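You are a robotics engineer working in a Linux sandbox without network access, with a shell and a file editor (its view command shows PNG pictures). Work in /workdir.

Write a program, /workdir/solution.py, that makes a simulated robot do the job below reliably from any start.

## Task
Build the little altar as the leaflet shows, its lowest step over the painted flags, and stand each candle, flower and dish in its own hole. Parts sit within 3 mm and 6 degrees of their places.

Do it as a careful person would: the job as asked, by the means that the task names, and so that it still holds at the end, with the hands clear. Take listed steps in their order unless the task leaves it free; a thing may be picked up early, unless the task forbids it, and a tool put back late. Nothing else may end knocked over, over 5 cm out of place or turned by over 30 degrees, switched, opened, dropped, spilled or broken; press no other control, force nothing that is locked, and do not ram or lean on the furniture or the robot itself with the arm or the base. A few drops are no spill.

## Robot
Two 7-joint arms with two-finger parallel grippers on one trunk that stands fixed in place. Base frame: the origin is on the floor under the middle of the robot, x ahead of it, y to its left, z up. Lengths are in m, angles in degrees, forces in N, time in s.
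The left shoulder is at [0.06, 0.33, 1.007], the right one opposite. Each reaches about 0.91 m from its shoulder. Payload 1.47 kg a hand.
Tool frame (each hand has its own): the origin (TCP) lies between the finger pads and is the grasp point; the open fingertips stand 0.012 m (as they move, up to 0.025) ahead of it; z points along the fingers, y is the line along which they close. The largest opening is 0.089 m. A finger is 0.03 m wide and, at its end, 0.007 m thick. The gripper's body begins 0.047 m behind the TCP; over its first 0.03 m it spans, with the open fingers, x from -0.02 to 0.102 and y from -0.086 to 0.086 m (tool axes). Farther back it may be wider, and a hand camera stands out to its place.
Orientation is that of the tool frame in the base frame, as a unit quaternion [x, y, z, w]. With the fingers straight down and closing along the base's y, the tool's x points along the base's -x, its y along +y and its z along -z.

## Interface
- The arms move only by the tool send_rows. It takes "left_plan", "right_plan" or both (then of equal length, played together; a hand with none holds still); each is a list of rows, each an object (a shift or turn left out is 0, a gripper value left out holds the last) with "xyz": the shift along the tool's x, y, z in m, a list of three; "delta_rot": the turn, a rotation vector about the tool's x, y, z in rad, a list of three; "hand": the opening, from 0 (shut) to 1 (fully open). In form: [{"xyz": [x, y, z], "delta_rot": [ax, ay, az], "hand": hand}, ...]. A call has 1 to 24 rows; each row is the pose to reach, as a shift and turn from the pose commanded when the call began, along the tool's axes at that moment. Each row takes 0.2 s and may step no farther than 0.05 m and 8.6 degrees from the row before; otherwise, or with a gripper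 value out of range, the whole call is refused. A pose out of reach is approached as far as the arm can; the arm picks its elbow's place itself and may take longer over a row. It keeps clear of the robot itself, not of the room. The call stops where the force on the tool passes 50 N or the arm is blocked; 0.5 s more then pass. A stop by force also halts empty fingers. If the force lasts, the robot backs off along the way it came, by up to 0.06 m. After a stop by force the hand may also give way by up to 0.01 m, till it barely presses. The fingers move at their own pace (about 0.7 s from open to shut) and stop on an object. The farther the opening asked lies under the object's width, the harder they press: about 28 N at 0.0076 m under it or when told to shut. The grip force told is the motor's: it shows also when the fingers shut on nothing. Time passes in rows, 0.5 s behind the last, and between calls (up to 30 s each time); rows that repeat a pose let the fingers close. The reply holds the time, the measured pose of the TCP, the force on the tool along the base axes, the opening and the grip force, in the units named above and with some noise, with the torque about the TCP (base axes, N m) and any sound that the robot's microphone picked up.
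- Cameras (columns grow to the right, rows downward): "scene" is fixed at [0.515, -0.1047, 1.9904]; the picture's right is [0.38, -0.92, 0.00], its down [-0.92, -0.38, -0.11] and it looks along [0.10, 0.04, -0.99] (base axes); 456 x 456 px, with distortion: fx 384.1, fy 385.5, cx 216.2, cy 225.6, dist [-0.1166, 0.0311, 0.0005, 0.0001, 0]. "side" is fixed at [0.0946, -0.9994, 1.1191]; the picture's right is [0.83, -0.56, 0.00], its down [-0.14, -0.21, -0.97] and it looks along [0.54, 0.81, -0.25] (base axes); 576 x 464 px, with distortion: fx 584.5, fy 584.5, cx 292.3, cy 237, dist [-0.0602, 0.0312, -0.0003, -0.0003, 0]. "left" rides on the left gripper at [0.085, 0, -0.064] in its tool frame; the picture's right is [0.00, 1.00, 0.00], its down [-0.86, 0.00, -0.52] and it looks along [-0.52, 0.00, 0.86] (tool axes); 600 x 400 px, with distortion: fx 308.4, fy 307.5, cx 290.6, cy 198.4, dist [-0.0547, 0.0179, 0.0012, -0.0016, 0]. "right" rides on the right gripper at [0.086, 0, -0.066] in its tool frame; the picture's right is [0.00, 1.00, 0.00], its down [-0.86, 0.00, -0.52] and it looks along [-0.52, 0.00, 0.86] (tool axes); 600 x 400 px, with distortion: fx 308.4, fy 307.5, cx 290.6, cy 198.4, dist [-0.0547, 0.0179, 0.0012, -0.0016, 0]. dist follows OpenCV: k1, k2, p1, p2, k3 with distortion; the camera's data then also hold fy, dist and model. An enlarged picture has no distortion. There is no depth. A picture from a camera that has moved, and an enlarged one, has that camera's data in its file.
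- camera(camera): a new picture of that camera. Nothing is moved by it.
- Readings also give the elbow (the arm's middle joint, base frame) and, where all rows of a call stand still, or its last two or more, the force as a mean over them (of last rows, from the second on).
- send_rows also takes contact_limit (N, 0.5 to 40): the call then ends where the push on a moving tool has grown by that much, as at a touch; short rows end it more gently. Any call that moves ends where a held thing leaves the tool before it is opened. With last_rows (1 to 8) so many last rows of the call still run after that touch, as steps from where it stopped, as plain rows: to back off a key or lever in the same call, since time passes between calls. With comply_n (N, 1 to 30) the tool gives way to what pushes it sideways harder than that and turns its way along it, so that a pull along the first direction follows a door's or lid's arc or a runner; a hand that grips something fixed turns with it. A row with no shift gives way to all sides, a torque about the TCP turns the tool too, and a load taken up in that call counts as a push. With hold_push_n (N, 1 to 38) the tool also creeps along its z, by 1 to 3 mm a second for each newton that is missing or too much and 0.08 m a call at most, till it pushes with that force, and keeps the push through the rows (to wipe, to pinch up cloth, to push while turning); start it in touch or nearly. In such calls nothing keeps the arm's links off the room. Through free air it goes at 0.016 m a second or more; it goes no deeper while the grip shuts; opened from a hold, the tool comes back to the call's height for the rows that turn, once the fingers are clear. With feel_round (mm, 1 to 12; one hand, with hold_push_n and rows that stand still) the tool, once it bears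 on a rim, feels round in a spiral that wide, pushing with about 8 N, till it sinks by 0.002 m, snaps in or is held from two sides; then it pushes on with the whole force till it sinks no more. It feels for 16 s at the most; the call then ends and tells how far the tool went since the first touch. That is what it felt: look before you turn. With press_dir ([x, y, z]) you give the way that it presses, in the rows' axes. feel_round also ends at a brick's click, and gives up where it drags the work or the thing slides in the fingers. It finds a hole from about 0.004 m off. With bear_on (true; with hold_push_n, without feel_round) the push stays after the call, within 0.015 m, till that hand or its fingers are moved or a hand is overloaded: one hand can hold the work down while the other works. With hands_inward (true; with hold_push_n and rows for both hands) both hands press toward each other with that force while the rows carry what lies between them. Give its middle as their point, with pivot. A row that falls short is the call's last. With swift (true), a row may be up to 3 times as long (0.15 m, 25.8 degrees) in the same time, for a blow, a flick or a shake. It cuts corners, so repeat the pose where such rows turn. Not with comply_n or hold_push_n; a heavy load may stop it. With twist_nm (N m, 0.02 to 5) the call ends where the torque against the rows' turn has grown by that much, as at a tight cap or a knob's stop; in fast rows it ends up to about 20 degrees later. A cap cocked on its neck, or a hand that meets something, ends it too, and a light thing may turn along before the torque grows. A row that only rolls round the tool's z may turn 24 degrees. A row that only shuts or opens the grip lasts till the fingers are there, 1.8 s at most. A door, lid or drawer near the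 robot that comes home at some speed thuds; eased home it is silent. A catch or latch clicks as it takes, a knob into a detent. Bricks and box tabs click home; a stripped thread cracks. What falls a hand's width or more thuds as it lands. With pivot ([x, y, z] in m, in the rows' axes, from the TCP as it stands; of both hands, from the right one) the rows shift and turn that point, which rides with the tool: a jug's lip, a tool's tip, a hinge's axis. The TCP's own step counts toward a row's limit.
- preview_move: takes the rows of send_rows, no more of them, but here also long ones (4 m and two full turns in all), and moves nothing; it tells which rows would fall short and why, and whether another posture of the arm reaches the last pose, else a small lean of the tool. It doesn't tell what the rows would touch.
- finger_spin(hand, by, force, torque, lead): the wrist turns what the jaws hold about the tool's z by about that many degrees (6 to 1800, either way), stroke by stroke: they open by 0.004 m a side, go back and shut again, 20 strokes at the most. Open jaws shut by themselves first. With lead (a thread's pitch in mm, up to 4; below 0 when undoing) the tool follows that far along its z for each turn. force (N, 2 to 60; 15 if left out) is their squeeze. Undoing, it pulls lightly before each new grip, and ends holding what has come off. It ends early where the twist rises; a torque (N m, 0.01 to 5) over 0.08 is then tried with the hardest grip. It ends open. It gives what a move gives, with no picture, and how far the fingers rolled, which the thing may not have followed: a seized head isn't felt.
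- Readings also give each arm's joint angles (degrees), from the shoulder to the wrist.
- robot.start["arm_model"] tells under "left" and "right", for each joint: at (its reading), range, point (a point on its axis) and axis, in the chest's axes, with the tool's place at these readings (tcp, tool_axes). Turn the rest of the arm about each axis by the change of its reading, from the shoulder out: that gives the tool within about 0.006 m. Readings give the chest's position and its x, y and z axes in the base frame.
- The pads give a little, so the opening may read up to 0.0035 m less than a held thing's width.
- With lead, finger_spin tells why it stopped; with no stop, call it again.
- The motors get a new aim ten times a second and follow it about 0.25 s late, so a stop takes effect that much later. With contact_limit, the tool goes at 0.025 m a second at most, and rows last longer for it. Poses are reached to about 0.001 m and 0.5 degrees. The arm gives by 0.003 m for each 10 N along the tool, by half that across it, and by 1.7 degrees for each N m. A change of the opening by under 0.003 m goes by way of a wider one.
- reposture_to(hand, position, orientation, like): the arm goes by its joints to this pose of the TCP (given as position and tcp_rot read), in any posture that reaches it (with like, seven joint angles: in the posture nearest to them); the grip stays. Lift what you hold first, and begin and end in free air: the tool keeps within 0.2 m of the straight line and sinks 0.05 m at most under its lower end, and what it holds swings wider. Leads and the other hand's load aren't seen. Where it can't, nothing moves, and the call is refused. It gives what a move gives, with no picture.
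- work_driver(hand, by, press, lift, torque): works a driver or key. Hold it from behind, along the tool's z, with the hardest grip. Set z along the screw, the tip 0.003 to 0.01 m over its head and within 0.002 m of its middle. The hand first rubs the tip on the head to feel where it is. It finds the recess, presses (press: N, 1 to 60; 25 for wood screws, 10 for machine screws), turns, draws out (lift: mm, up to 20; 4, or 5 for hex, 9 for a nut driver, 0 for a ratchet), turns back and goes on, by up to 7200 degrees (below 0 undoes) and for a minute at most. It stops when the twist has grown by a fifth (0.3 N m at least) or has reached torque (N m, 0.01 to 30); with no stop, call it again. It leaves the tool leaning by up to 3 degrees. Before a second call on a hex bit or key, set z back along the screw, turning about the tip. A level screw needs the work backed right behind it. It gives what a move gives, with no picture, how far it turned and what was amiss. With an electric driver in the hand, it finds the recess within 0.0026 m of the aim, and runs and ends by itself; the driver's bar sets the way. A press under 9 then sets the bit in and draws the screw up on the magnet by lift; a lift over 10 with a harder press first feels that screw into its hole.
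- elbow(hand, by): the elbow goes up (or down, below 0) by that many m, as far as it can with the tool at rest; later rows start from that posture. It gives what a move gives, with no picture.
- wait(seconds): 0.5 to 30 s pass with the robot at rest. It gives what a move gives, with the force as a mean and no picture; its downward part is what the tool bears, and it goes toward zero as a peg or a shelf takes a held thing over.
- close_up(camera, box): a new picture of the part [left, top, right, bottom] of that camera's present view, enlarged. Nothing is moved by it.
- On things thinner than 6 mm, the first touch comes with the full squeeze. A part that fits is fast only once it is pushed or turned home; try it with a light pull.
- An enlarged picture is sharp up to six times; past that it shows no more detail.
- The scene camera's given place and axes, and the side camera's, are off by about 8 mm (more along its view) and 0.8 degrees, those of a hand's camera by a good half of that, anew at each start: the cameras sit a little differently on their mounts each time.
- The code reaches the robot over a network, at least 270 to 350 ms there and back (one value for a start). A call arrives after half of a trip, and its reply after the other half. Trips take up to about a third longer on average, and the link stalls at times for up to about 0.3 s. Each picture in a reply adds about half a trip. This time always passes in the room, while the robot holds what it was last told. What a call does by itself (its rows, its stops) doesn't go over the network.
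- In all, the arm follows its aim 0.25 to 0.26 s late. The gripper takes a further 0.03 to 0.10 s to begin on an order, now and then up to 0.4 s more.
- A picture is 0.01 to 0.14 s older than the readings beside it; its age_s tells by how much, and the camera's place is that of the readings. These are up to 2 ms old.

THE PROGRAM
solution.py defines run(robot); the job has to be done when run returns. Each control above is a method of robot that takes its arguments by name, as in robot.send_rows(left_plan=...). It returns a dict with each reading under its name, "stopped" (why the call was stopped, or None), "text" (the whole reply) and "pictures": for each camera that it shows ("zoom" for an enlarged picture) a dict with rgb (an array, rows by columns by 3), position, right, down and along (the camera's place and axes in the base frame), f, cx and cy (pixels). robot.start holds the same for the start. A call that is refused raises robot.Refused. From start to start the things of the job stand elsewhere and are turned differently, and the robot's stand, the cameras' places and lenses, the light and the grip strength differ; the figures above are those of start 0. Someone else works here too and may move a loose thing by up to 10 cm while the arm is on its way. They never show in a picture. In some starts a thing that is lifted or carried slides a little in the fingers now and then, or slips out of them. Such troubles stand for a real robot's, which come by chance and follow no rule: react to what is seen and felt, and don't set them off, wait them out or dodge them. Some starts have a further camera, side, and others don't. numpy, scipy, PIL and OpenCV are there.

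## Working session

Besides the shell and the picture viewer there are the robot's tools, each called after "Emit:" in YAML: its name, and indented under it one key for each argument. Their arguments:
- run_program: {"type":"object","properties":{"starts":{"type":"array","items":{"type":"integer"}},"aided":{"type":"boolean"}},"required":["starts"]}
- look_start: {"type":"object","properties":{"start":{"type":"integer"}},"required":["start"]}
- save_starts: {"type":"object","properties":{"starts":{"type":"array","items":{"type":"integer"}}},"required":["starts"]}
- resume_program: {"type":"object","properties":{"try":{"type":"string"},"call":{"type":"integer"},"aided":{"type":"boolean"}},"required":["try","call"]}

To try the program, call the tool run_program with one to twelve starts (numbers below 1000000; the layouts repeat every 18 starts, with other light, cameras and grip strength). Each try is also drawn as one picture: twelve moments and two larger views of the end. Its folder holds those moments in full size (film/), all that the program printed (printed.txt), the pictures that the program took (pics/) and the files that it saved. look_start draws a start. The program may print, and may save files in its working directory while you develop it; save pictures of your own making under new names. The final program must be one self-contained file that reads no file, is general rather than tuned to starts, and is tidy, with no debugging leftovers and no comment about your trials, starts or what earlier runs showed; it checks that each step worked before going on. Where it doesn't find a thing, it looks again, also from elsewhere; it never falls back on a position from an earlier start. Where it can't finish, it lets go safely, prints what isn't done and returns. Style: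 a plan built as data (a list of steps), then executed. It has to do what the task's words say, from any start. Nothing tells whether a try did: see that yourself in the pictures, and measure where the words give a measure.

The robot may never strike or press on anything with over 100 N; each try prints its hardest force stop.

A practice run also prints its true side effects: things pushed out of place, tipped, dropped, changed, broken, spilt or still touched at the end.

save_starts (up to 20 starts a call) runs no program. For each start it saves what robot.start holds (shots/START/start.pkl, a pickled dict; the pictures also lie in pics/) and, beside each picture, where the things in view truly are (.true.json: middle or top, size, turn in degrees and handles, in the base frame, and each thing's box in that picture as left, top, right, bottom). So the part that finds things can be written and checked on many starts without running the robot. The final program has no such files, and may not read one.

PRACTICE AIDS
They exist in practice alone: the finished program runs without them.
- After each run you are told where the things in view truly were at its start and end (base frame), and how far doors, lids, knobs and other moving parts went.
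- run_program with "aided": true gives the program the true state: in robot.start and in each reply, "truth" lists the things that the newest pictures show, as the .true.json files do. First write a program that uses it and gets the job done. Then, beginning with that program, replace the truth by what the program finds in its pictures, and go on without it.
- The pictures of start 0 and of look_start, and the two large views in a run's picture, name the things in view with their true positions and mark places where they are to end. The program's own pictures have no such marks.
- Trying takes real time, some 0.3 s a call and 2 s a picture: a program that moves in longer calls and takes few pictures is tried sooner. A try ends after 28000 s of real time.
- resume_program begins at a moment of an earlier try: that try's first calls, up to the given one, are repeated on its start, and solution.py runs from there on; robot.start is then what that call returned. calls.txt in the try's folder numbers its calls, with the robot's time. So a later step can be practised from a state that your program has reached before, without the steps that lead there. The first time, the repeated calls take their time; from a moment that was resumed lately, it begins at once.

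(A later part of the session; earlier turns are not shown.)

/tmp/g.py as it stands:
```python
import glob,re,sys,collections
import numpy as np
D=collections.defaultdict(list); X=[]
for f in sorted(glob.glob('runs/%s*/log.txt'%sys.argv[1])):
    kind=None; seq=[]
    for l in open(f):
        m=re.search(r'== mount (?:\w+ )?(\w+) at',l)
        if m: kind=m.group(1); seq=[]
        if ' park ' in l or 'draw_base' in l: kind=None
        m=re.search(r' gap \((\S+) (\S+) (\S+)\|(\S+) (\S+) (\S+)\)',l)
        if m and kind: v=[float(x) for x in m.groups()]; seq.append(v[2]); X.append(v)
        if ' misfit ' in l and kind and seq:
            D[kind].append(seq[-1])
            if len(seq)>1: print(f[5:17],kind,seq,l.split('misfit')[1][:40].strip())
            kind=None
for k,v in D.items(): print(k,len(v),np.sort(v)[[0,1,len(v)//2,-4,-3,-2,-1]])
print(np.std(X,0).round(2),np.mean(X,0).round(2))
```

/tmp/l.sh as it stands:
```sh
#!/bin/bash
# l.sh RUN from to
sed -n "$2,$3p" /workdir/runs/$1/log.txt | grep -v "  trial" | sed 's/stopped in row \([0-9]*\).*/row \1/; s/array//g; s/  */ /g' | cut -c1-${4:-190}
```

```bash
cd /workdir; cp -r src src_013; for d in runs/013_*; do echo "$d: $(grep -c feel $d/log.txt) feels, $(grep -c ' gauge ' $d/log.txt) gauges $(grep ' goal ' $d/log.txt | head -1 | cut -d' ' -f6-9)"; grep -nE "TROUBLE|TEXT|REFUSED" $d/log.txt | cut -c1-150 | head -8; done; python3 /tmp/g.py 013; grep -nE "goal|drawn|altar|park" runs/013_start106/log.txt | cut -c1-150
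```

```text
runs/013_start101: 0 feels, 18 gauges [ 0.624 -0.06 
40:[66 p19 167s c83] TROUBLE the cream bowl isn't where it was 
runs/013_start102: 0 feels, 19 gauges [ 0.624 -0.06 
runs/013_start103: 0 feels, 19 gauges [ 0.624 -0.06 
runs/013_start104: 0 feels, 18 gauges [ 0.624 -0.06 
runs/013_start105: 0 feels, 20 gauges [ 0.624 -0.06 
runs/013_start106: 0 feels, 4 gauges [ 0.696 -0.06 
135:[318 p79 777s c179] TROUBLE the pink step slipped out of the fingers 
138:[332 p83 809s c218] TROUBLE the pink step can't be brought to a better place 
140:[347 p87 874s c255] TROUBLE the pink step can't be brought to a better place 
142:[361 p91 936s c291] TROUBLE the pink step can't be brought to a better place 
144:[377 p95 1004s c322] TROUBLE the pink step can't be brought to a better place 
146:[391 p99 1066s c356] TROUBLE the pink step can't be brought to a better place 
runs/013_start107: 0 feels, 19 gauges [ 0.624 -0.06 
runs/013_start108: 0 feels, 18 gauges [ 0.624 -0.06 
runs/013_start109: 0 feels, 18 gauges [ 0.624 -0.07 
runs/013_start110: 0 feels, 21 gauges [ 0.624 -0.06 
75:[142 p30 336s c102] TROUBLE the purple step slipped out of the fingers 
205:[382 p87 865s c149] TROUBLE the green arch won't go in 
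runs/013_start111: 0 feels, 22 gauges [ 0.624 -0.06 
195:[353 p81 813s c140] TROUBLE the green arch won't go in 
runs/013_start112: 0 feels, 19 gauges [ 0.624 -0.06 
013_start102 post [12.1, 0.1] 0.85 (-0.1 0.1 0.1|-0.1 0.1 -0.0) wood
013_start103 side [15.2, 0.1] 0.87 (0.5 -0.2 0.4|-0.2 0.0 -0.0) wood
013_start103 side [17.0, 0.2] 0.92 (0.0 -0.0 0.5|0.0 -0.1 -0.0) wood
013_start104 bowl [4.9, -0.1] 0.96 (0.1 -0.3 -0.1|0.3 -0.1 -0.0) crea
013_start105 side [17.2, 0.7] 0.91 (0.3 0.0 0.6|-0.0 -0.0 0.1) wood s
013_start105 marigold [12.5, 0.3] 0.91 (-0.2 -0.0 0.5|0.1 0.3 -0.0) yello
013_start107 side [16.6, 0.6] 0.89 (-0.2 0.2 0.5|-0.0 0.1 -0.1) wood
013_start107 side [17.8, 0.6] 0.92 (-0.3 0.2 0.5|-0.0 -0.1 -0.0) wood
013_start107 candle [9.6, 0.3] 0.93 (0.5 0.4 0.1|-0.1 -0.2 0.0) white
013_start110 arch [5.6, 5.6, 5.7, 5.7, 5.1, 5.2, -1.1] 0.89 (-0.1 0.1 -0.1|-0.2 -0.2 0.2) gree
013_start110 candle [10.3, -0.0] 0.91 (0.5 0.1 0.1|-0.0 -0.4 0.0) white
013_start111 arch [5.0, 4.9, 5.6, 5.5, 5.3, 4.5, -0.9] 0.91 (1.3 0.7 -0.4|-0.3 -0.5 -0.5) gree
013_start111 bowl [5.2, -0.2] 0.95 (0.1 0.0 -0.1|0.3 -0.2 -0.0) cream
013_start112 side [17.7, 0.8] 0.93 (0.1 0.1 0.6|0.0 -0.1 -0.1) wood s
side 24 [0.  0.1 0.5 0.7 0.8 0.8 0.8]
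step 35 [-0.5 -0.3  0.1  0.3  0.5  0.5  0.6]
cross 11 [0.4 0.5 0.7 0.7 0.7 0.7 0.9]
marigold 22 [0.2 0.2 0.5 0.8 0.8 0.8 0.9]
post 22 [0.  0.1 0.3 0.4 0.4 0.4 0.6]
arch 11 [-1.6 -1.4 -1.  -0.9 -0.7 -0.7 -0.5]
candle 44 [-0.3 -0.1  0.1  0.4  0.4  0.5  0.6]
pot 11 [0.  0.1 0.4 0.5 0.5 0.7 0.7]
bowl 22 [-0.4 -0.4 -0.1  0.2  0.2  0.2  0.2]
[0.63 0.66 3.24 0.16 0.16 0.15] [ 0.23  0.09  1.12 -0.03 -0.04 -0.01]
60:[172 p52 435s c145] goal [ 0.696 -0.06   0.741] (-110.7 -35.4 -0.1|-0.0 -0.0 2.8)
61:[172 p52 435s c146] park bowl [0.568 0.376 0.747] 0.0
66:[183 p53 464s c150] park bowl [ 0.628 -0.572  0.747] 0.0
71:[195 p54 496s c152] park pot [0.568 0.46  0.747] 0.0
77:[209 p56 528s c153] altar 0.76 (1.6 -0.9 0.0|0.0 -0.0 -0.4)
79:[214 p56 543s c153] drawn None (1.1 0.0 0.1|0.0 0.0 -0.4)
80:[223 p58 561s c154] altar 0.64 (2.1 0.2 0.3|-0.0 -0.0 -0.7)
120:[288 p74 700s c172] park pink step [0.664 0.16  0.741] 78.75
```

```bash
cd /workdir; ls; wc -l src/*; /tmp/l.sh 013_start106 1 70
```

```text
__pycache__
build.sh
dev
montage.py
pics
runs
shots
solution.py
src
src_011
src_012
src_013
start0
v
   75 src/a_geom.py
  180 src/b_shapes.py
  264 src/c_fit.py
  207 src/d_find.py
  165 src/e_arms.py
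  232 src/f_plan.py
  201 src/g_world.py
  246 src/h_sight.py
  325 src/i_job.py
 1895 total
[0 p0 0s c1] == survey
[44 p13 90s c19] base 0.83 [ 0.809 -0.024 0.734]
[44 p13 90s c23] purple step 0.92 [0.715 0.176 0.745]
[44 p13 90s c26] pink step 0.74 [0.728 0.285 0.747]
[44 p13 90s c28] orange step 0.72 [0.763 0.374 0.747]
[44 p13 90s c50] wood side [((0.8), ([ 0.845, -0.273, 0.762])), ((0.78), ([ 0.844, -0.329, 0.762]))]
[44 p13 90s c65] wood side [((0.81), ([ 0.844, -0.329, 0.762])), ((0.12), ([ 0.778, -0.358, 0.761]))]
[44 p13 90s c65] yellow marigold [((0.69), ([ 0.694, -0.369, 0.76 ])), ((0.68), ([ 0.696, -0.269, 0.759]))]
[44 p13 90s c66] yellow marigold [((0.68), ([ 0.696, -0.269, 0.759]))]
[44 p13 90s c72] green arch [((0.71), ([ 0.67 , -0.485, 0.741])), ((0.12), ([ 0.718, -0.422, 0.741]))]
[44 p13 90s c74] green cross [((0.51), ([ 0.695, -0.319, 0.758]))]
[44 p13 90s c74] blue candle [((0.86), ([ 0.595, -0.318, 0.758])), ((0.82), ([ 0.595, -0.367, 0.758]))]
[44 p13 90s c74] blue candle [((0.82), ([ 0.595, -0.367, 0.758]))]
[44 p13 90s c76] cream bowl [((0.64), ([0.597, 0.093, 0.748])), ((0.57), ([ 0.635, -0.195, 0.747]))]
[44 p13 90s c77] cream bowl [((0.57), ([ 0.635, -0.195, 0.747])), ((0.11), ([ 0.483, -0.397, 0.749]))]
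[44 p13 90s c78] red pot [((0.44), ([ 0.556, -0.058, 0.748]))]
[44 p13 90s c78] red pot [((0.44), ([ 0.556, -0.058, 0.748]))]
[44 p13 90s c80] wood post [((0.48), ([ 0.644, -0.368, 0.758])), ((0.39), ([ 0.646, -0.269, 0.758]))]
[44 p13 90s c81] wood post [((0.39), ([ 0.646, -0.269, 0.758])), ((0.21), ([ 0.649, -0.253, 0.758]))]
[44 p13 90s c86] wood post [((0.39), ([ 0.646, -0.269, 0.758])), ((0.39), ([ 0.928, -0.273, 0.757]))]
[44 p13 90s c88] white candle [((0.62), ([ 0.596, -0.268, 0.757])), ((0.57), ([ 0.645, -0.318, 0.757]))]
[44 p13 90s c90] white candle [((0.57), ([ 0.645, -0.318, 0.757])), ((0.19), ([ 0.5 , -0.435, 0.756]))]
[44 p13 90s c92] survey [('base', (0.62)), ('purp', (0.84)), ('pink', (0.84)), ('oran', (0.87)), ('side', (0.86)), ('side', (0.84)), ('mari', (0.83)), ('mari', (0.82)), ('arch', (0.74)), ('c
[44 p13 90s c93] flags {-1: (0.5420151334129829), 1: 0.08}
[44 p13 90s c93] == mount wood side at (0, -100, 22)
[56 p17 147s c96] settled 0.1 (-0.6 5.4 -5.8|-21.0 -22.0 0.1)
[56 p17 147s c96] seek red pot 0 0.747 [((0.57), ([ 0.558, -0.06 , 0.756]))]
[56 p17 147s c97] seek red pot 48 0.751 [((0.44), ([ 0.56 , -0.061, 0.759]))]
[56 p17 147s c97] seek red pot 0 0.741 [((0.57), ([ 0.558, -0.06 , 0.756]))]
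[56 p17 147s c98] seek red pot 48 0.77 [((0.43), ([ 0.56 , -0.064, 0.773]))]
[56 p17 147s c98] seek red pot 0 0.76 [((0.35), ([ 0.56 , -0.06 , 0.763]))]
[98 p30 239s c101] seek red pot 0 0.747 [((0.52), ([ 0.558, -0.059, 0.758]))]
[98 p30 239s c102] seek red pot 48 0.751 [((0.44), ([ 0.56 , -0.062, 0.757]))]
[98 p30 239s c102] seek red pot 0 0.741 [((0.52), ([ 0.558, -0.059, 0.758]))]
[98 p30 239s c103] seek red pot 48 0.77 [((0.42), ([ 0.56 , -0.062, 0.773]))]
[98 p30 239s c103] seek red pot 0 0.76 [((0.42), ([ 0.555, -0.06 , 0.764]))]
[111 p34 270s c106] settled 0.04 (-6.6 -4.6 -29.4|-6.9 -10.9 0.3)
[111 p34 270s c106] seek wood post 0 0.757 [((0.13), ([0.66 , 0.211, 0.786]))]
[111 p34 270s c108] seek wood post 90 0.749 [((0.27), ([0.663, 0.057, 0.742]))]
[111 p34 270s c108] seek wood post 0 0.741 [((0.16), ([0.66 , 0.211, 0.775]))]
[111 p34 270s c109] seek wood post 90 0.768 [((0.16), ([0.688, 0.14 , 0.758])), ((0.14), ([0.79 , 0.139, 0.759]))]
[111 p34 270s c109] seek wood post 0 0.76 [((0.11), ([0.66 , 0.209, 0.798])), ((0.1), ([0.653, 0.172, 0.8 ]))]
[153 p47 365s c115] seek wood post 0 0.757 [((0.47), ([ 0.645, -0.269, 0.792])), ((0.23), ([ 0.783, -0.275, 0.795]))]
[153 p47 365s c126] seek wood post 90 0.749 [((0.17), ([ 0.678, -0.306, 0.756]))]
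[153 p47 365s c129] seek wood post 0 0.741 [((0.36), ([ 0.645, -0.269, 0.779])), ((0.19), ([ 0.615, -0.256, 0.778]))]
[153 p47 365s c139] seek wood post 90 0.768 [((0.42), ([ 0.794, -0.326, 0.771])), ((0.28), ([ 0.576, -0.332, 0.771]))]
[153 p47 365s c143] seek wood post 0 0.76 [((0.47), ([ 0.645, -0.269, 0.792])), ((0.17), ([ 0.676, -0.257, 0.792]))]
[153 p47 365s c143] take side right 2.5 <0.854 -0.272 0.824 yaw-0 lean30 sp42 q[-5 28 9]> <0.814 -0.126 0.825 yaw-3 lean30 sp50 q[-20 30 35]>
[156 p48 400s c143] refit side 0.89 (-0.8 0.5 -0.4|0.0 -0.0 -0.1)
[159 p48 408s c143] grip 0.0081 [-0.6, 0.3, 0.6] (-0.4 0.2 -0.5|0.0 -0.1 0.2)
[162 p48 419s c144] watch ('right', 'left') <0.765 0.028 0.908 yaw105 lean-32 sp21 q[ 32 59 108]>
[165 p50 421s c144] gauge 0.83 (0.1 -0.0 0.5|-0.0 -0.1 -0.0) 0.69 (-3.8 0.1 0.1|0.0 -0.0 0.1)
[167 p50 429s c145] gap (0.2 -0.2 0.8|0.2 -0.1 -0.1) [-0.3, -0.3, 0.1] row 18
[172 p52 435s c145] misfit 0.9 (0.4 -0.1 0.6|0.1 0.0 -0.4) wood side
[172 p52 435s c145] == draw_base
[172 p52 435s c145] goal [ 0.696 -0.06 0.741] (-110.7 -35.4 -0.1|-0.0 -0.0 2.8)
[172 p52 435s c146] park bowl [0.568 0.376 0.747] 0.0
[172 p52 435s c146] take bowl left 0.0 <0.598 0.092 0.774 yaw-29 lean-0 sp136 q[ 0 45 -6]> <0.568 0.376 0.774 yaw0 lean0 sp215 q[ 0 36 -5]>
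[175 p53 444s c146] refit bowl 0.75 (-0.1 -0.3 -0.4|-0.0 -0.0 0.4)
[178 p53 451s c147] grip 0.0436 [0.4, 0.6, -0.7] (-0.0 -0.5 0.1|-0.1 0.0 0.0)
[181 p53 460s c147] gap (-0.5 -0.1 0.4|0.1 -0.1 0.1) [0.4, 0.2, 0.3] row 11
[183 p53 464s c150] park bowl [ 0.628 -0.572 0.747] 0.0
[183 p53 464s c150] take bowl right 0.4 <0.634 -0.196 0.774 yaw76 lean-0 sp136 q[ 0 45 -63]> <0.628 -0.572 0.774 yaw30 lean0 sp107 q[ 0 48 -53]>
[186 p54 473s c150] refit bowl 0.78 (1.7 -0.7 0.4|-0.0 -0.0 0.0)
[189 p54 480s c150] grip 0.0435 [-0.1, 0.8, 0.2] (-0.0 0.0 0.3|-0.2 0.0 -0.1)
[193 p54 492s c151] gap (1.2 -0.1 1.4|0.1 0.0 0.3) [0.0, 0.6, 0.3] row 9
```

```bash
cd /workdir; cat src/f_plan.py
```

```text
# ---------------------------------------------------------------- the table, free room and grasps

class Table:
    """A map of the table top: where it is, and where a tray, rack or rail stands on it."""

    CELL = 4 * MM
    CORNER = np.array([0.4, -0.8])

    def __init__(self, height, views, parts):
        self.height = height
        self.cells = np.stack(np.mgrid[:170, :400], -1) * self.CELL + self.CORNER
        level, high = (self.colours(views, parts, height + up) for up in (0, 12 * MM))
        wooden = (np.abs(level[..., 0] - level[..., 1]) < 0.11) & (np.abs(level[..., 2] - level[..., 1]) < 0.11)
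        covered = np.isnan(level[..., 0]) & self.near([p.skin for p in parts], 25 * MM)
        ground = cv2.morphologyEx((wooden | covered).astype(np.uint8), cv2.MORPH_CLOSE, np.ones((5, 5)))
        self.ground = cv2.morphologyEx(ground, cv2.MORPH_OPEN, np.ones((15, 15))) > 0
        light = np.nan_to_num(high.mean(2))
        usual = cv2.medianBlur((np.clip(light, -1, 1) * 100 + 100).astype(np.uint8), 11) / 100 - 1
        raised = ((light > 0.3) | ((light > usual + 0.2) & (light > -0.05))) & self.ground
        _, labels, sizes, _ = cv2.connectedComponentsWithStats(raised.astype(np.uint8))
        self.raised = raised & (sizes[labels, cv2.CC_STAT_AREA] >= 5)
        spots = self.cells[self.raised]
        self.fixtures = np.vstack([np.c_[spots, np.full(len(spots), height + up)] for up in (5 * MM, 12 * MM)])

    def colours(self, views, parts, z):
        """Each cell's log colour, relative to the table's, as most views show it at that height."""
        points = np.dstack([self.cells, np.full(self.cells.shape[:2], z)])
        layers = []
        for view in views:
            pixels = view.project(points)[0]
            bare = cv2.erode(unclaimed(view, parts).astype(np.float32), np.ones((5, 5)))
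            logs = np.log(sample(view.rgb, pixels) / view.camera.table_colour + 0.03) - 0.03
            layers.append(np.where((view.contains(pixels) & (sample(bare, pixels) > 0.99))[..., None], logs, np.nan))
        layers = np.sort(layers, axis=0)
        middle = np.maximum((~np.isnan(layers)).sum(0) - 1, 0) // 2
        return np.take_along_axis(layers, middle[None], 0)[0]

    def index(self, points):
        cell = ((points[..., :2] - self.CORNER) / self.CELL).round().astype(int)
        return tuple(np.clip(cell[..., k], 0, self.cells.shape[k] - 1) for k in (0, 1))

    def near(self, clouds, within):
        mask = np.zeros(self.cells.shape[:2], bool)
        for cloud in clouds:
            mask[self.index(cloud)] = True
        return self.distance(mask) <= within

    def distance(self, mask):
        """How far each cell is from the mask's cells."""
        return cv2.distanceTransform((~mask).astype(np.uint8), cv2.DIST_L2, 5) * self.CELL

    def takes_up(self, cloud):
        """Whether a fixture stands where these points would be."""
        return (self.near([self.cells[self.raised]], self.CELL)[self.index(cloud)]
                & (cloud[:, 2] < self.height + 9 * MM)).mean() > 0.25

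    def room(self, parts):
        """How far each cell is from the fixtures and from these parts."""
        return self.distance(self.raised | self.near([p.skin for p in parts], 0))


class Obstacles:
    """What a hand and its load must keep clear of."""

    def __init__(self, table, parts):
        self.height, clouds = table.height, [table.fixtures] + [p.skin for p in parts]
        self.points = np.vstack(clouds)
        self.owner = np.repeat(np.arange(len(clouds)), [len(c) for c in clouds])
        self.count, self.tree = len(clouds), cKDTree(self.points)

    def gaps(self, T, opening, lifts=(0.0,)):
        """How near the gripper comes to the table top and to each thing, at a pose raised by these lifts."""
        boxes = gripper_boxes(opening)
        ends = boxes[:, :, None] * T[2, :3, None].T
        gaps = np.full(self.count + 1, 0.03)
        gaps[0] = T[2, 3] + min(lifts) + ends.min(1).sum(-1).min() - self.height
        local = apply(inverse(T), self.points)
        for lift in lifts:
            points = local - lift * T[2, :3]
            close = np.flatnonzero((points[:, 2] < 0.056) & (np.abs(points[:, 1]) < 0.12)
                                   & (np.abs(points[:, 0] - 0.028) < 0.105))
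            points = points[close]
            apart = np.maximum(boxes[:, :1] - points, points - boxes[:, 1:]).max(2).min(0, initial=1)
            np.minimum.at(gaps, self.owner[close] + 1, apart)
        return gaps

    def load_gap(self, points):
        return min(self.tree.query(points, distance_upper_bound=0.05)[0].min(), points[:, 2].min() - self.height)

    def lift(self, T, opening, load=None):
        """How far a pose must be raised for the gripper and its load (points in the tool frame) to be clear."""
        lift = 0.0
        while lift < 0.3 and (self.gaps(T, opening, (lift, lift + 0.03, lift + 0.06)).min() < 14 * MM or (
                load is not None and self.load_gap(apply(T, load) + lift * UP) < 12 * MM)):
            lift += 0.01
        return lift

    def cleared(self, T, opening):
        return shifted(T, self.lift(T, opening) * UP)

    def route(self, hand, start, goal, opening, load=None):
        """A way from start to goal that hops over what stands between."""
        leg = [start] + between(hand, start, goal, 0.02, 8.0)
        lifts = [self.lift(T, opening, load) for T in leg]
        hull = ConvexHull(np.r_[np.c_[np.linspace(0, 1, len(leg)), lifts], [(0, -1), (1, -1)]])
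        corners = np.sort(hull.vertices[hull.vertices < len(leg)])
        return [shifted(leg[i], lifts[i] * UP) for i in corners] + [goal]


@dataclass(frozen=True)
class Grasp:
    tool: np.ndarray           # the tool's pose in the part's frame
    width: float
    cost: float

    @property
    def wide(self):
        """The opening with which the fingers come down round the part."""
        return self.width + (10 if self.width > 50 * MM else 14) * MM

    @property
    def loose(self):
        """The opening with which they leave it."""
        return self.width + 8 * MM


def upright_grasps(kind):
    """The ways to take a standing part from above: (yaw, width, lean, the TCP in the part's frame, cost)."""
    def tip(lean):
        return 23 * np.cos(lean * DEG) + 15 * abs(np.sin(lean * DEG))

    for lean in (0, 10, -10, 20, -20, 30, -30, 38) + {"side": (45,)}.get(kind, (15, 25) * ("step" in kind)):
        if kind == "side":
            yield from ((yaw, 8, lean, (8, 0, 62), 0) for yaw in (0, 180))
        elif "step" in kind:
            depths = (8, 0), (4, 1.5), (0, 5), (-2, 8), (-4, 12)
            for y, (under, cost) in itertools.product(range(-54, 55, 18), depths):
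                yield 90, 56, lean, (0, y, tip(lean) - under - 1.5), abs(y) / 25 + cost
        elif kind == "arch":
            for y in range(-50, 51, 25):
                yield 90, 8, lean, (0, y, 17 + 56 * np.sqrt(1 - (y / 118) ** 2)), abs(y) / 25
        elif kind == "cross":
            yield 90, 8, lean, (0, 0, 86), 0
            yield 0, 12, lean, (0, 0, 79 + tip(lean)), 2
        else:
            width, height = {"marigold": (31, 46), "post": (16, 60), "candle": (14, 51)}.get(kind, (44, tip(lean) + 4))
            yield 0, width, lean, (0, 0, height), 0


# Where a fallen part is taken: the tool's yaws, the width, spots in its middle plane and their height as it lies.
FALLEN_GRIPS = {"side": ((90, -90), 60, [(60, 0, 75)], 4), "arch": ((0,), 18, [(0, -118, 9), (0, 118, 9)], 8.5),
                "cross": ((0,), 12, [(0, 0, 42)], 7.5), "marigold": ((0,), 30, [(0, 0, 32)], 14),
                "post": ((0,), 16, [(0, 0, 45)], 8), "candle": ((0,), 14, [(0, 0, 31)], 7.8)}


def fallen_grasps(kind):
    """The same for a part that lies: aslant, to stand it up, or from straight above, to lay it elsewhere."""
    yaws, width, spots, height = FALLEN_GRIPS[kind]
    for yaw, lean, spot, clear in itertools.product(yaws, (-36, -45, -54, -65, -78, -90), spots, (1.8, 3.5)):
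        sine, cosine = -np.sin(lean * DEG), np.cos(lean * DEG)
        back = fingertip(width + 3) * sine + 15 * cosine + clear - height
        point, cost = spot + about("z", yaw) @ [back, 0, 11 * cosine], clear - (lean / 25) ** 2
        yield yaw, width, lean, point, cost
        if lean < -60:
            yield yaw + 180, width, -lean, point, cost + 1


def grasps(part):
    fallen = part.fallen and part.kind in FALLEN_GRIPS
    found = [Grasp(pose(tool_axes(yaw, lean), np.array(point) * MM), width * MM, cost + (lean / 25) ** 2)
             for yaw, width, lean, point, cost in (fallen_grasps if fallen else upright_grasps)(part.kind)]
    return sorted(found, key=lambda grasp: grasp.cost)


def symmetries(kind):
    yaws = range(0, 360, 15) if kind in ROUND else (0,) if kind == "side" else (0, 180)
    return [pose(about("z", yaw)) for yaw in yaws]


def nearest_alike(kind, target, T):
    """The pose that fills the same room as target and is turned most like T."""
    yaw = heading(inverse(target) @ T)
    yaw = yaw if kind in ROUND else 0 if kind == "side" else 180 * round(yaw / 180)
    return target @ pose(about("z", yaw))


def holds(hand, kind, T, grasp, opening, obstacles, lift, bound=np.inf):
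    """The tool poses that hold a part at pose T with a grasp, as (cost, wrist roll, pose); cheapest first."""
    found = []
    for symmetry in symmetries(kind):
        tool = T @ symmetry @ grasp.tool
        posture = Posture(hand, tool)
        if tool[2, 2] > -0.55 or not posture.strain < bound:
            continue
        cost = max(posture.strain, Posture(hand, shifted(tool, lift * UP)).strain)
        gaps = obstacles.gaps(tool, opening, (0, 0.012, 0.03, 0.05, 0.075, 0.1)) / MM if cost < bound else np.zeros(2)
        cost += (np.maximum(0, 11 - gaps[1:]) ** 2).sum() / 20
        if gaps.min() > 1.0 and cost < bound:
            found.append((cost, posture.joints[6], tool))
            bound = min(bound, cost + 1.5)
    return sorted(found, key=lambda hold: hold[0])


@dataclass
class Transfer:
    """How one hand brings a part from its origin to another place."""
    cost: float
    hand: str
    part: Part
    origin: np.ndarray
    grasp: Grasp
    pick: np.ndarray
    place: np.ndarray
    in_hand: np.ndarray = None     # the part's pose in the tool frame, once it is held


def plan_transfer(part, target, obstacles):
    """The easiest way to take a part from where it is to target with one grasp, or None."""
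    best, bound = None, np.inf
    for grasp, hand in itertools.product(grasps(part), HANDS):
        if grasp.cost > bound:
            break
        picks = holds(hand, part.kind, part.pose, grasp, grasp.wide, obstacles, 0.04, bound - grasp.cost)
        places = picks and holds(hand, part.kind, target, grasp, grasp.loose, obstacles, 0.025,
                                 bound - grasp.cost - picks[0][0])
        for (first, roll, pick), (second, new_roll, place) in itertools.product(picks, places):
            cost = grasp.cost + first + second + abs(new_roll - roll) / 120
            if cost < bound:
                best, bound = Transfer(cost, hand, part, part.pose, grasp, pick, place), cost
    return best
```

```bash
cd /workdir; cat src/i_job.py
```

```text
# ---------------------------------------------------------------- building

FOOTED = ("purple step", "orange step", "pink step", "arch", "bowl", "pot")      # parts that stand on the bare table
DISHES = ("bowl", "pot")


class Builder(Sight):
    """Carries out the steps of the plan."""

    def take(self, part, target):
        """Looks at a part from just above and shuts the fingers on it, ready to bring it to target()."""
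        for _ in range(4):
            transfer = plan_transfer(part, target(), self.obstacles(part))
            if transfer is None:
                raise Trouble(f"no way to hold the {part} is within reach")
            hand, wide = transfer.hand, transfer.grasp.wide
            note("take", part.kind, hand, round(transfer.cost, 1), describe(hand, transfer.pick), describe(hand, transfer.place))  # DEV
            over = shifted(transfer.pick @ pose(None, (0, 0, -0.05)), 0.02 * UP)
            self.travel(hand, self.obstacles().cleared(over, wide), wide)
            views = self.shoot([hand], part.cloud, 0.04)
            if part in self.altar and not self.refit_altar(views):
                self.find_altar()
            elif part not in self.altar and not self.refit(part, views):
                keep("lost", views, self.parts)  # DEV
                raise Trouble(f"the {part} isn't where it was")
            if alike(part, part.pose, transfer.origin, 3 * MM):
                break
        else:
            raise Trouble(f"the {part} doesn't stay where it is")
        measured = nearest_alike(part.kind, part.pose, transfer.origin)
        transfer.in_hand = inverse(transfer.pick) @ transfer.origin
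        transfer.origin, transfer.pick = measured, measured @ inverse(transfer.in_hand)
        self.travel(hand, transfer.pick, wide)
        width = self.arms.grip(hand, 0)
        note("grip", width, self.arms.state[hand + "_contact_force"], change(self.arms.tool(hand), transfer.pick))  # DEV
        if abs(width - transfer.grasp.width) > 3.5 * MM:
            self.arms.grip(hand, wide)
            raise Trouble(f"the fingers shut to {width / MM:.0f} mm on the {part}")
        return transfer

    def pick_up(self, part, target):
        """Takes a loose part and lifts it out of its holder; one that the fingers miss is sought anew."""
        try:
            self.held = self.take(part, target)
        except Trouble:
            self.lose(part)
            raise
        hand, part.sunk, part.shaded = self.held.hand, False, True
        self.move(hand, [shifted(self.arms.aims[hand], (DEPTH[part.kind] + 0.012) * UP)], 4 * MM, contact_limit=20)

    def holding(self, target):
        """The tool's pose with which the held part is at target."""
        held = self.held
        return nearest_alike(held.part.kind, target, held.place @ held.in_hand) @ inverse(held.in_hand)

    def gap(self, seated):
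        """How far the hand stands over the pose at which its part would be seated."""
        self.follow()
        note("gap", change(self.arms.tool(self.held.hand), seated), self.arms.state[self.held.hand + "_contact_force"], self.arms.state["stopped"])  # DEV
        return self.arms.tool(self.held.hand)[2, 3] - seated[2, 3]

    def lower(self, seated, limit):
        """Goes straight down, to a touch of that force."""
        self.arms.move(self.held.hand, [shifted(seated, -0.012 * UP)], 2 * MM, contact_limit=limit)
        return self.gap(seated)

    def insert(self, seated, feel):
        """Lowers the held part into its hole, feeling round on the rim if asked to; tells whether it is in."""
        hand, depth = self.held.hand, DEPTH[self.held.part.kind]
        gap = self.lower(seated, 5)
        if feel and abs(gap - depth) < 2.5 * MM:
            aim = self.arms.aims[hand]
            self.arms.play(hand, [aim] * 4, hold_push_n=8, feel_round=3, press_dir=(-aim[2, :3]).tolist())
            note("feel")  # DEV
            gap = self.gap(seated)
        if 1.5 * MM < gap < depth - 1 * MM:
            gap = self.lower(seated, 10)
        return -4 * MM < gap < 2.1 * MM

    def release(self, hand, rest=None):
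        """Opens the fingers a little and draws them away till they are clear; a held part stays at rest."""
        if self.held:
            part, self.held = self.held.part, None
            part.pose, part.sunk, part.shaded = nearest_alike(part.kind, rest, part.pose), tilt(rest) < 30, False
        opening = self.arms.grip(hand, self.arms.opening(hand) + 9 * MM)
        obstacles, start = self.obstacles(), self.arms.aims[hand]
        overhung = obstacles.gaps(start, opening, (0.012, 0.024)).min() < -0.5 * MM
        back = start @ pose(None, (0, 0, -0.03 * overhung))
        self.move(hand, [back] * int(overhung) + [obstacles.cleared(shifted(back, 0.02 * UP), opening)], 8 * MM)

    def set_down(self, target):
        hand, seated = self.held.hand, self.holding(target)
        self.travel(hand, shifted(seated, (DEPTH[self.held.part.kind] + 0.008) * UP))
        self.insert(seated, feel=tilt(target) < 30 and self.held.part.kind not in FOOTED)
        self.release(hand, target)

    def put_back(self):
        self.held.place = self.held.pick
        self.set_down(self.held.origin)

    def free_places(self, part, swept):
        """For each of some free spots of the table, nearest first, the poses in which a part fits there."""
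        table, margin = self.table, 0.038 if part.kind in DISHES else 0.018
        free = (table.room(self.others(part)) > margin) & (table.distance(~table.ground) > 0.75 * margin)
        if swept is not None:
            free &= table.distance(swept) > 0.038
        stands = part.kind in FOOTED and not (part.fallen and part.kind == "arch")
        rests = [resting(part.kind, table.height, lean) for lean in ([np.eye(3)] if stands else FALLEN[part.kind])]
        rests = [T for group in rests for T in group[::1 + len(group) // 10]]
        spots, used = table.cells[::3, ::3][(free & (table.cells[..., 0] < 0.72))[::3, ::3]], []
        for spot in spots[np.argsort(np.linalg.norm(spots - part.middle[:2], axis=1) + spots[:, 0])]:
            if all(np.linalg.norm(spot - other) > 0.06 for other in used):
                poses = [shifted(T, np.r_[spot - apply(T, part.shape.middle)[:2], 0]) for T in rests]
                poses = [T for T in poses if free[table.index(apply(T, part.shape.cloud))].all()]
                if poses:
                    used.append(spot)
                    yield spot, poses

    def park(self, part, swept=None, seat=None):
        """Sets a part down on a free spot: outside the swept cells, or such that it can go on to its seat."""
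        obstacles, options = self.obstacles(part), []
        for spot, poses in itertools.islice(self.free_places(part, swept), 12):
            for T in poses:
                plans = [plan_transfer(part, T, obstacles)]
                if plans[0] and seat is not None:
                    plans.append(plan_transfer(replace(part, pose=T), seat, obstacles))
                if all(plans):
                    options.append((sum(plan.cost for plan in plans) + 8 * np.linalg.norm(spot - part.middle[:2]), T))
            if len(options) >= 4:
                break
        if not options:
            self.lose(part)
            raise Trouble(f"the {part} can't be brought to a better place")
        target = min(options, key=lambda option: option[0])[1]
        note("park", part.kind, target[:3, 3], heading(target))  # DEV
        self.pick_up(part, lambda: target)
        self.set_down(target)

    def fetch(self, slot):
        """Lifts the handiest part for a slot; one that has strayed comes first, and is laid ready if need be."""
        fitting = [part for part in self.loose if (part.colour, part.kind) == (slot.colour, slot.kind)]
        plans = [plan_transfer(part, self.seat(slot), self.obstacles(part)) for part in fitting]
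        if any(plans):
            part = min(filter(None, plans), key=lambda plan: plan.cost - 20 * plan.part.strayed).part
        else:
            part = max(fitting, key=lambda part: part.strayed)
            if not part.fallen and part.kind not in FOOTED:
                self.lose(part)
                raise Trouble(f"the {part} is out of reach")
            self.park(part, seat=self.seat(slot))
        self.pick_up(part, lambda: self.seat(slot))

    def hover(self, slot):
        """The tool's pose with the held part over its seat; the lower steps keep clear of the riser behind them."""
        aside = 8 * MM * (slot.kind in ("purple step", "orange step"))
        return self.holding(self.seat(slot) @ pose(None, (-aside, 0, DEPTH[slot.kind] + 0.014)))

    def offer(self, slot, feel):
        """Brings the held part down into its seat and tells whether it is in; if not, raises it again."""
        hand, seated = self.held.hand, self.holding(self.seat(slot))
        above = shifted(seated, (DEPTH[slot.kind] + 0.012) * UP)
        self.move(hand, [self.hover(slot), above], 6 * MM, 2.0)
        if self.insert(seated, feel):
            return True
        self.move(hand, [above, self.hover(slot)], 5 * MM)
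        return False

    def mount(self, slot):
        """Puts a part into its slot, and checks that it sits there."""
        if self.setbacks and self.mounted and all(part.kind in ("base", "side", "purple step") for part in self.altar):
            self.draw_base()
        if self.held and self.arms.twisted(self.held.hand):
            self.go_home(self.held.hand)
        if self.held and Posture(self.held.hand, self.hover(slot)).spare < 0:
            self.put_back()
        if not self.held:
            self.fetch(slot)
        hand, part = self.held.hand, self.held.part
        self.travel(hand, self.hover(slot))
        seat = self.seat(slot)
        probes = np.vstack([part.cloud, apply(seat, part.shape.cloud)])
        cameras = self.watch(hand, seat[:3, 3] + 0.02 * UP, probes[probes[:, 2] > seat[2, 3] - MM][::9])
        note("watch", cameras, describe(OTHER[hand], self.arms.tool(OTHER[hand])))  # DEV
        if not any(self.gauge(slot, cameras) and self.offer(slot, feel) for feel in (False, True, True)):
            self.travel(hand, shifted(self.held.pick, 0.08 * UP))
            self.find_altar()
            raise Trouble(f"the {part} won't go in")
        self.release(hand, self.seat(slot))
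        points = np.vstack([part.cloud, patch(part.pose[:3, 3], 0.035)])
        self.mounted[slot] = part
        self.check(slot, self.shoot(cameras, points))

    def check(self, slot, views):
        """Makes sure that a slot's part sits in it, with a second look where these views leave a doubt."""
        part = self.mounted[slot]
        part.pose = nearest_alike(part.kind, self.seat(slot), part.pose)
        if not self.sits(part, slot, views):
            hand = "left" if slot.place[1] > 0 else "right"
            self.go_home(OTHER[hand])
            if not self.sits(part, slot, self.look_round(hand, part.middle, 3, max(0.06, part.shape.radius))):
                del self.mounted[slot]
                self.lose(part)
                raise Trouble(f"the {part} doesn't sit in its place")

    @cached_property
    def base_goal(self):
        """Where both hands reach all over the base: square at the table's near edge, with room at its sides."""
        room = self.table.room([part for part in self.loose if part.kind not in DISHES])
        options = []
        for y in np.arange(-0.16, 0.1, 0.005):
            column = self.table.ground[:, self.table.index(np.array([0, y]))[1]]
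            edge = self.table.cells[column.argmax(), 0, 0]
            T = nearest_alike("base", pose(None, (edge + 0.112, y, self.table.height)), self.base.pose)
            beside = apply(T, self.base.shape.cloud[np.abs(self.base.shape.cloud[:, 0]) < 0.085])
            options.append((abs(y + 0.06) + 3 * max(0, 0.03 - room[self.table.index(beside)].min()), T))
        return min(options, key=lambda option: option[0])[1]

    def draw_base(self):
        """Slides the base within reach by its first side, after setting aside what lies in its way."""
        goal, handle = self.base_goal, self.altar[1]
        note("goal", goal[:3, 3], change(goal, self.base.pose))  # DEV
        for _ in range(3):
            error = difference(goal, self.base.pose)
            if np.linalg.norm(error[:2]) < 9 * MM and abs(error[5]) < 3 * DEG:
                return
            if self.held:
                self.put_back()
            track = [moved(self.base.pose, share * error) for share in np.linspace(0, 1, 12)]
            swept = self.table.near([apply(T, self.base.shape.skin) for T in track], 4 * MM)
            distance = self.table.distance(swept)
            for part in self.loose:
                if (part.kind in DISHES or part.fallen) and distance[self.table.index(part.cloud)].min() < 0.02:
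                    self.park(part, swept)
            hand = self.take(handle, lambda: goal @ inverse(self.base.pose) @ handle.pose).hand
            start = self.arms.aims[hand]
            self.arms.move(hand, [goal @ inverse(self.base.pose) @ start], 5 * MM, 1.0, contact_limit=20)
            reached = self.arms.tool(hand) @ inverse(start) @ self.base.pose
            reached = pose(about("z", heading(reached)), (*reached[:2, 3], self.base.pose[2, 3]))
            self.altar_body([self.base]).move(difference(reached, self.base.pose))
            note("drawn", self.arms.state["stopped"], change(reached, goal))  # DEV
            self.release(hand)
            if not self.refit_altar(self.look_round(hand, self.base.middle, 2, 0.17), 15 * MM):
                self.find_altar()
        raise Trouble("the base doesn't come near")

    def inspect(self):
        """Looks the altar over; an offering that has left its hole since is put in again."""
        for slot in SLOTS:
            if slot not in self.mounted:
                self.mount(slot)
        views = []
        for hand in HANDS:
            self.go_home(OTHER[hand])
            views += self.look_round(hand, self.base.middle + 0.1 * UP, 2, 0.15)
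        if not self.refit_altar(views):
            self.find_altar()
        for slot in SLOTS:
            if slot.kind not in CARRIER.values():
                self.check(slot, views)

    def withdraw(self):
        """Puts back what is still held and takes both hands clear."""
        if self.held:
            self.put_back()
        for hand in HANDS:
            self.go_home(hand)

    def attempt(self, action, *arguments):
        """Does one step, again after each trouble; tells the last trouble if it never works."""
        for self.setbacks in range(6):
            try:
                if action != "withdraw":
                    self.find_lost()
                getattr(self, action)(*arguments)
                return None
            except (Trouble, ValueError) as error:
                trouble = error
                note("TROUBLE", trouble, "" if isinstance(error, Trouble) else traceback.format_exc())  # DEV
        return trouble


# ---------------------------------------------------------------- the job

PLAN = [
    ("survey",),
    ("mount", Slot("wood", "side", (0, -100, 22))),
    ("draw_base",),
    ("mount", Slot("wood", "side", (0, 100, 22))),
    ("mount", Slot("purple", "purple step", (-60, 0, 52))),
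    ("mount", Slot("orange", "orange step", (0, 0, 82))),
    ("mount", Slot("pink", "pink step", (60, 0, 112))),
    ("mount", Slot("green", "cross", (60, 0, 120))),
    ("mount", Slot("yellow", "marigold", (60, -60, 120))),
    ("mount", Slot("yellow", "marigold", (60, 60, 120))),
    ("mount", Slot("wood", "post", (60, -118, 120))),
    ("mount", Slot("wood", "post", (60, 118, 120))),
    ("mount", Slot("green", "arch", (60, 0, 190))),
    ("mount", Slot("white", "candle", (0, -72, 90))),
    ("mount", Slot("blue", "candle", (0, -24, 90))),
    ("mount", Slot("blue", "candle", (0, 24, 90))),
    ("mount", Slot("white", "candle", (0, 72, 90))),
    ("mount", Slot("red", "pot", (-60, 0, 60))),
    ("mount", Slot("cream", "bowl", (-60, -68, 60))),
    ("mount", Slot("cream", "bowl", (-60, 68, 60))),
    ("inspect",),
    ("withdraw",),
]
SLOTS = [step[1] for step in PLAN if step[0] == "mount"]


def run(robot):
    robot = recorded(robot)  # DEV
    builder = Builder(robot)
    for number, step in enumerate(PLAN):
        note("==", *step)  # DEV
        trouble = builder.attempt(*step)
        if trouble:
            builder.attempt("withdraw")
            print(f"Stopped, because {trouble}. Not done:")
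            for undone in PLAN[number:-1]:
                print("  ", *undone)
            return
    print("The altar is built.")
```

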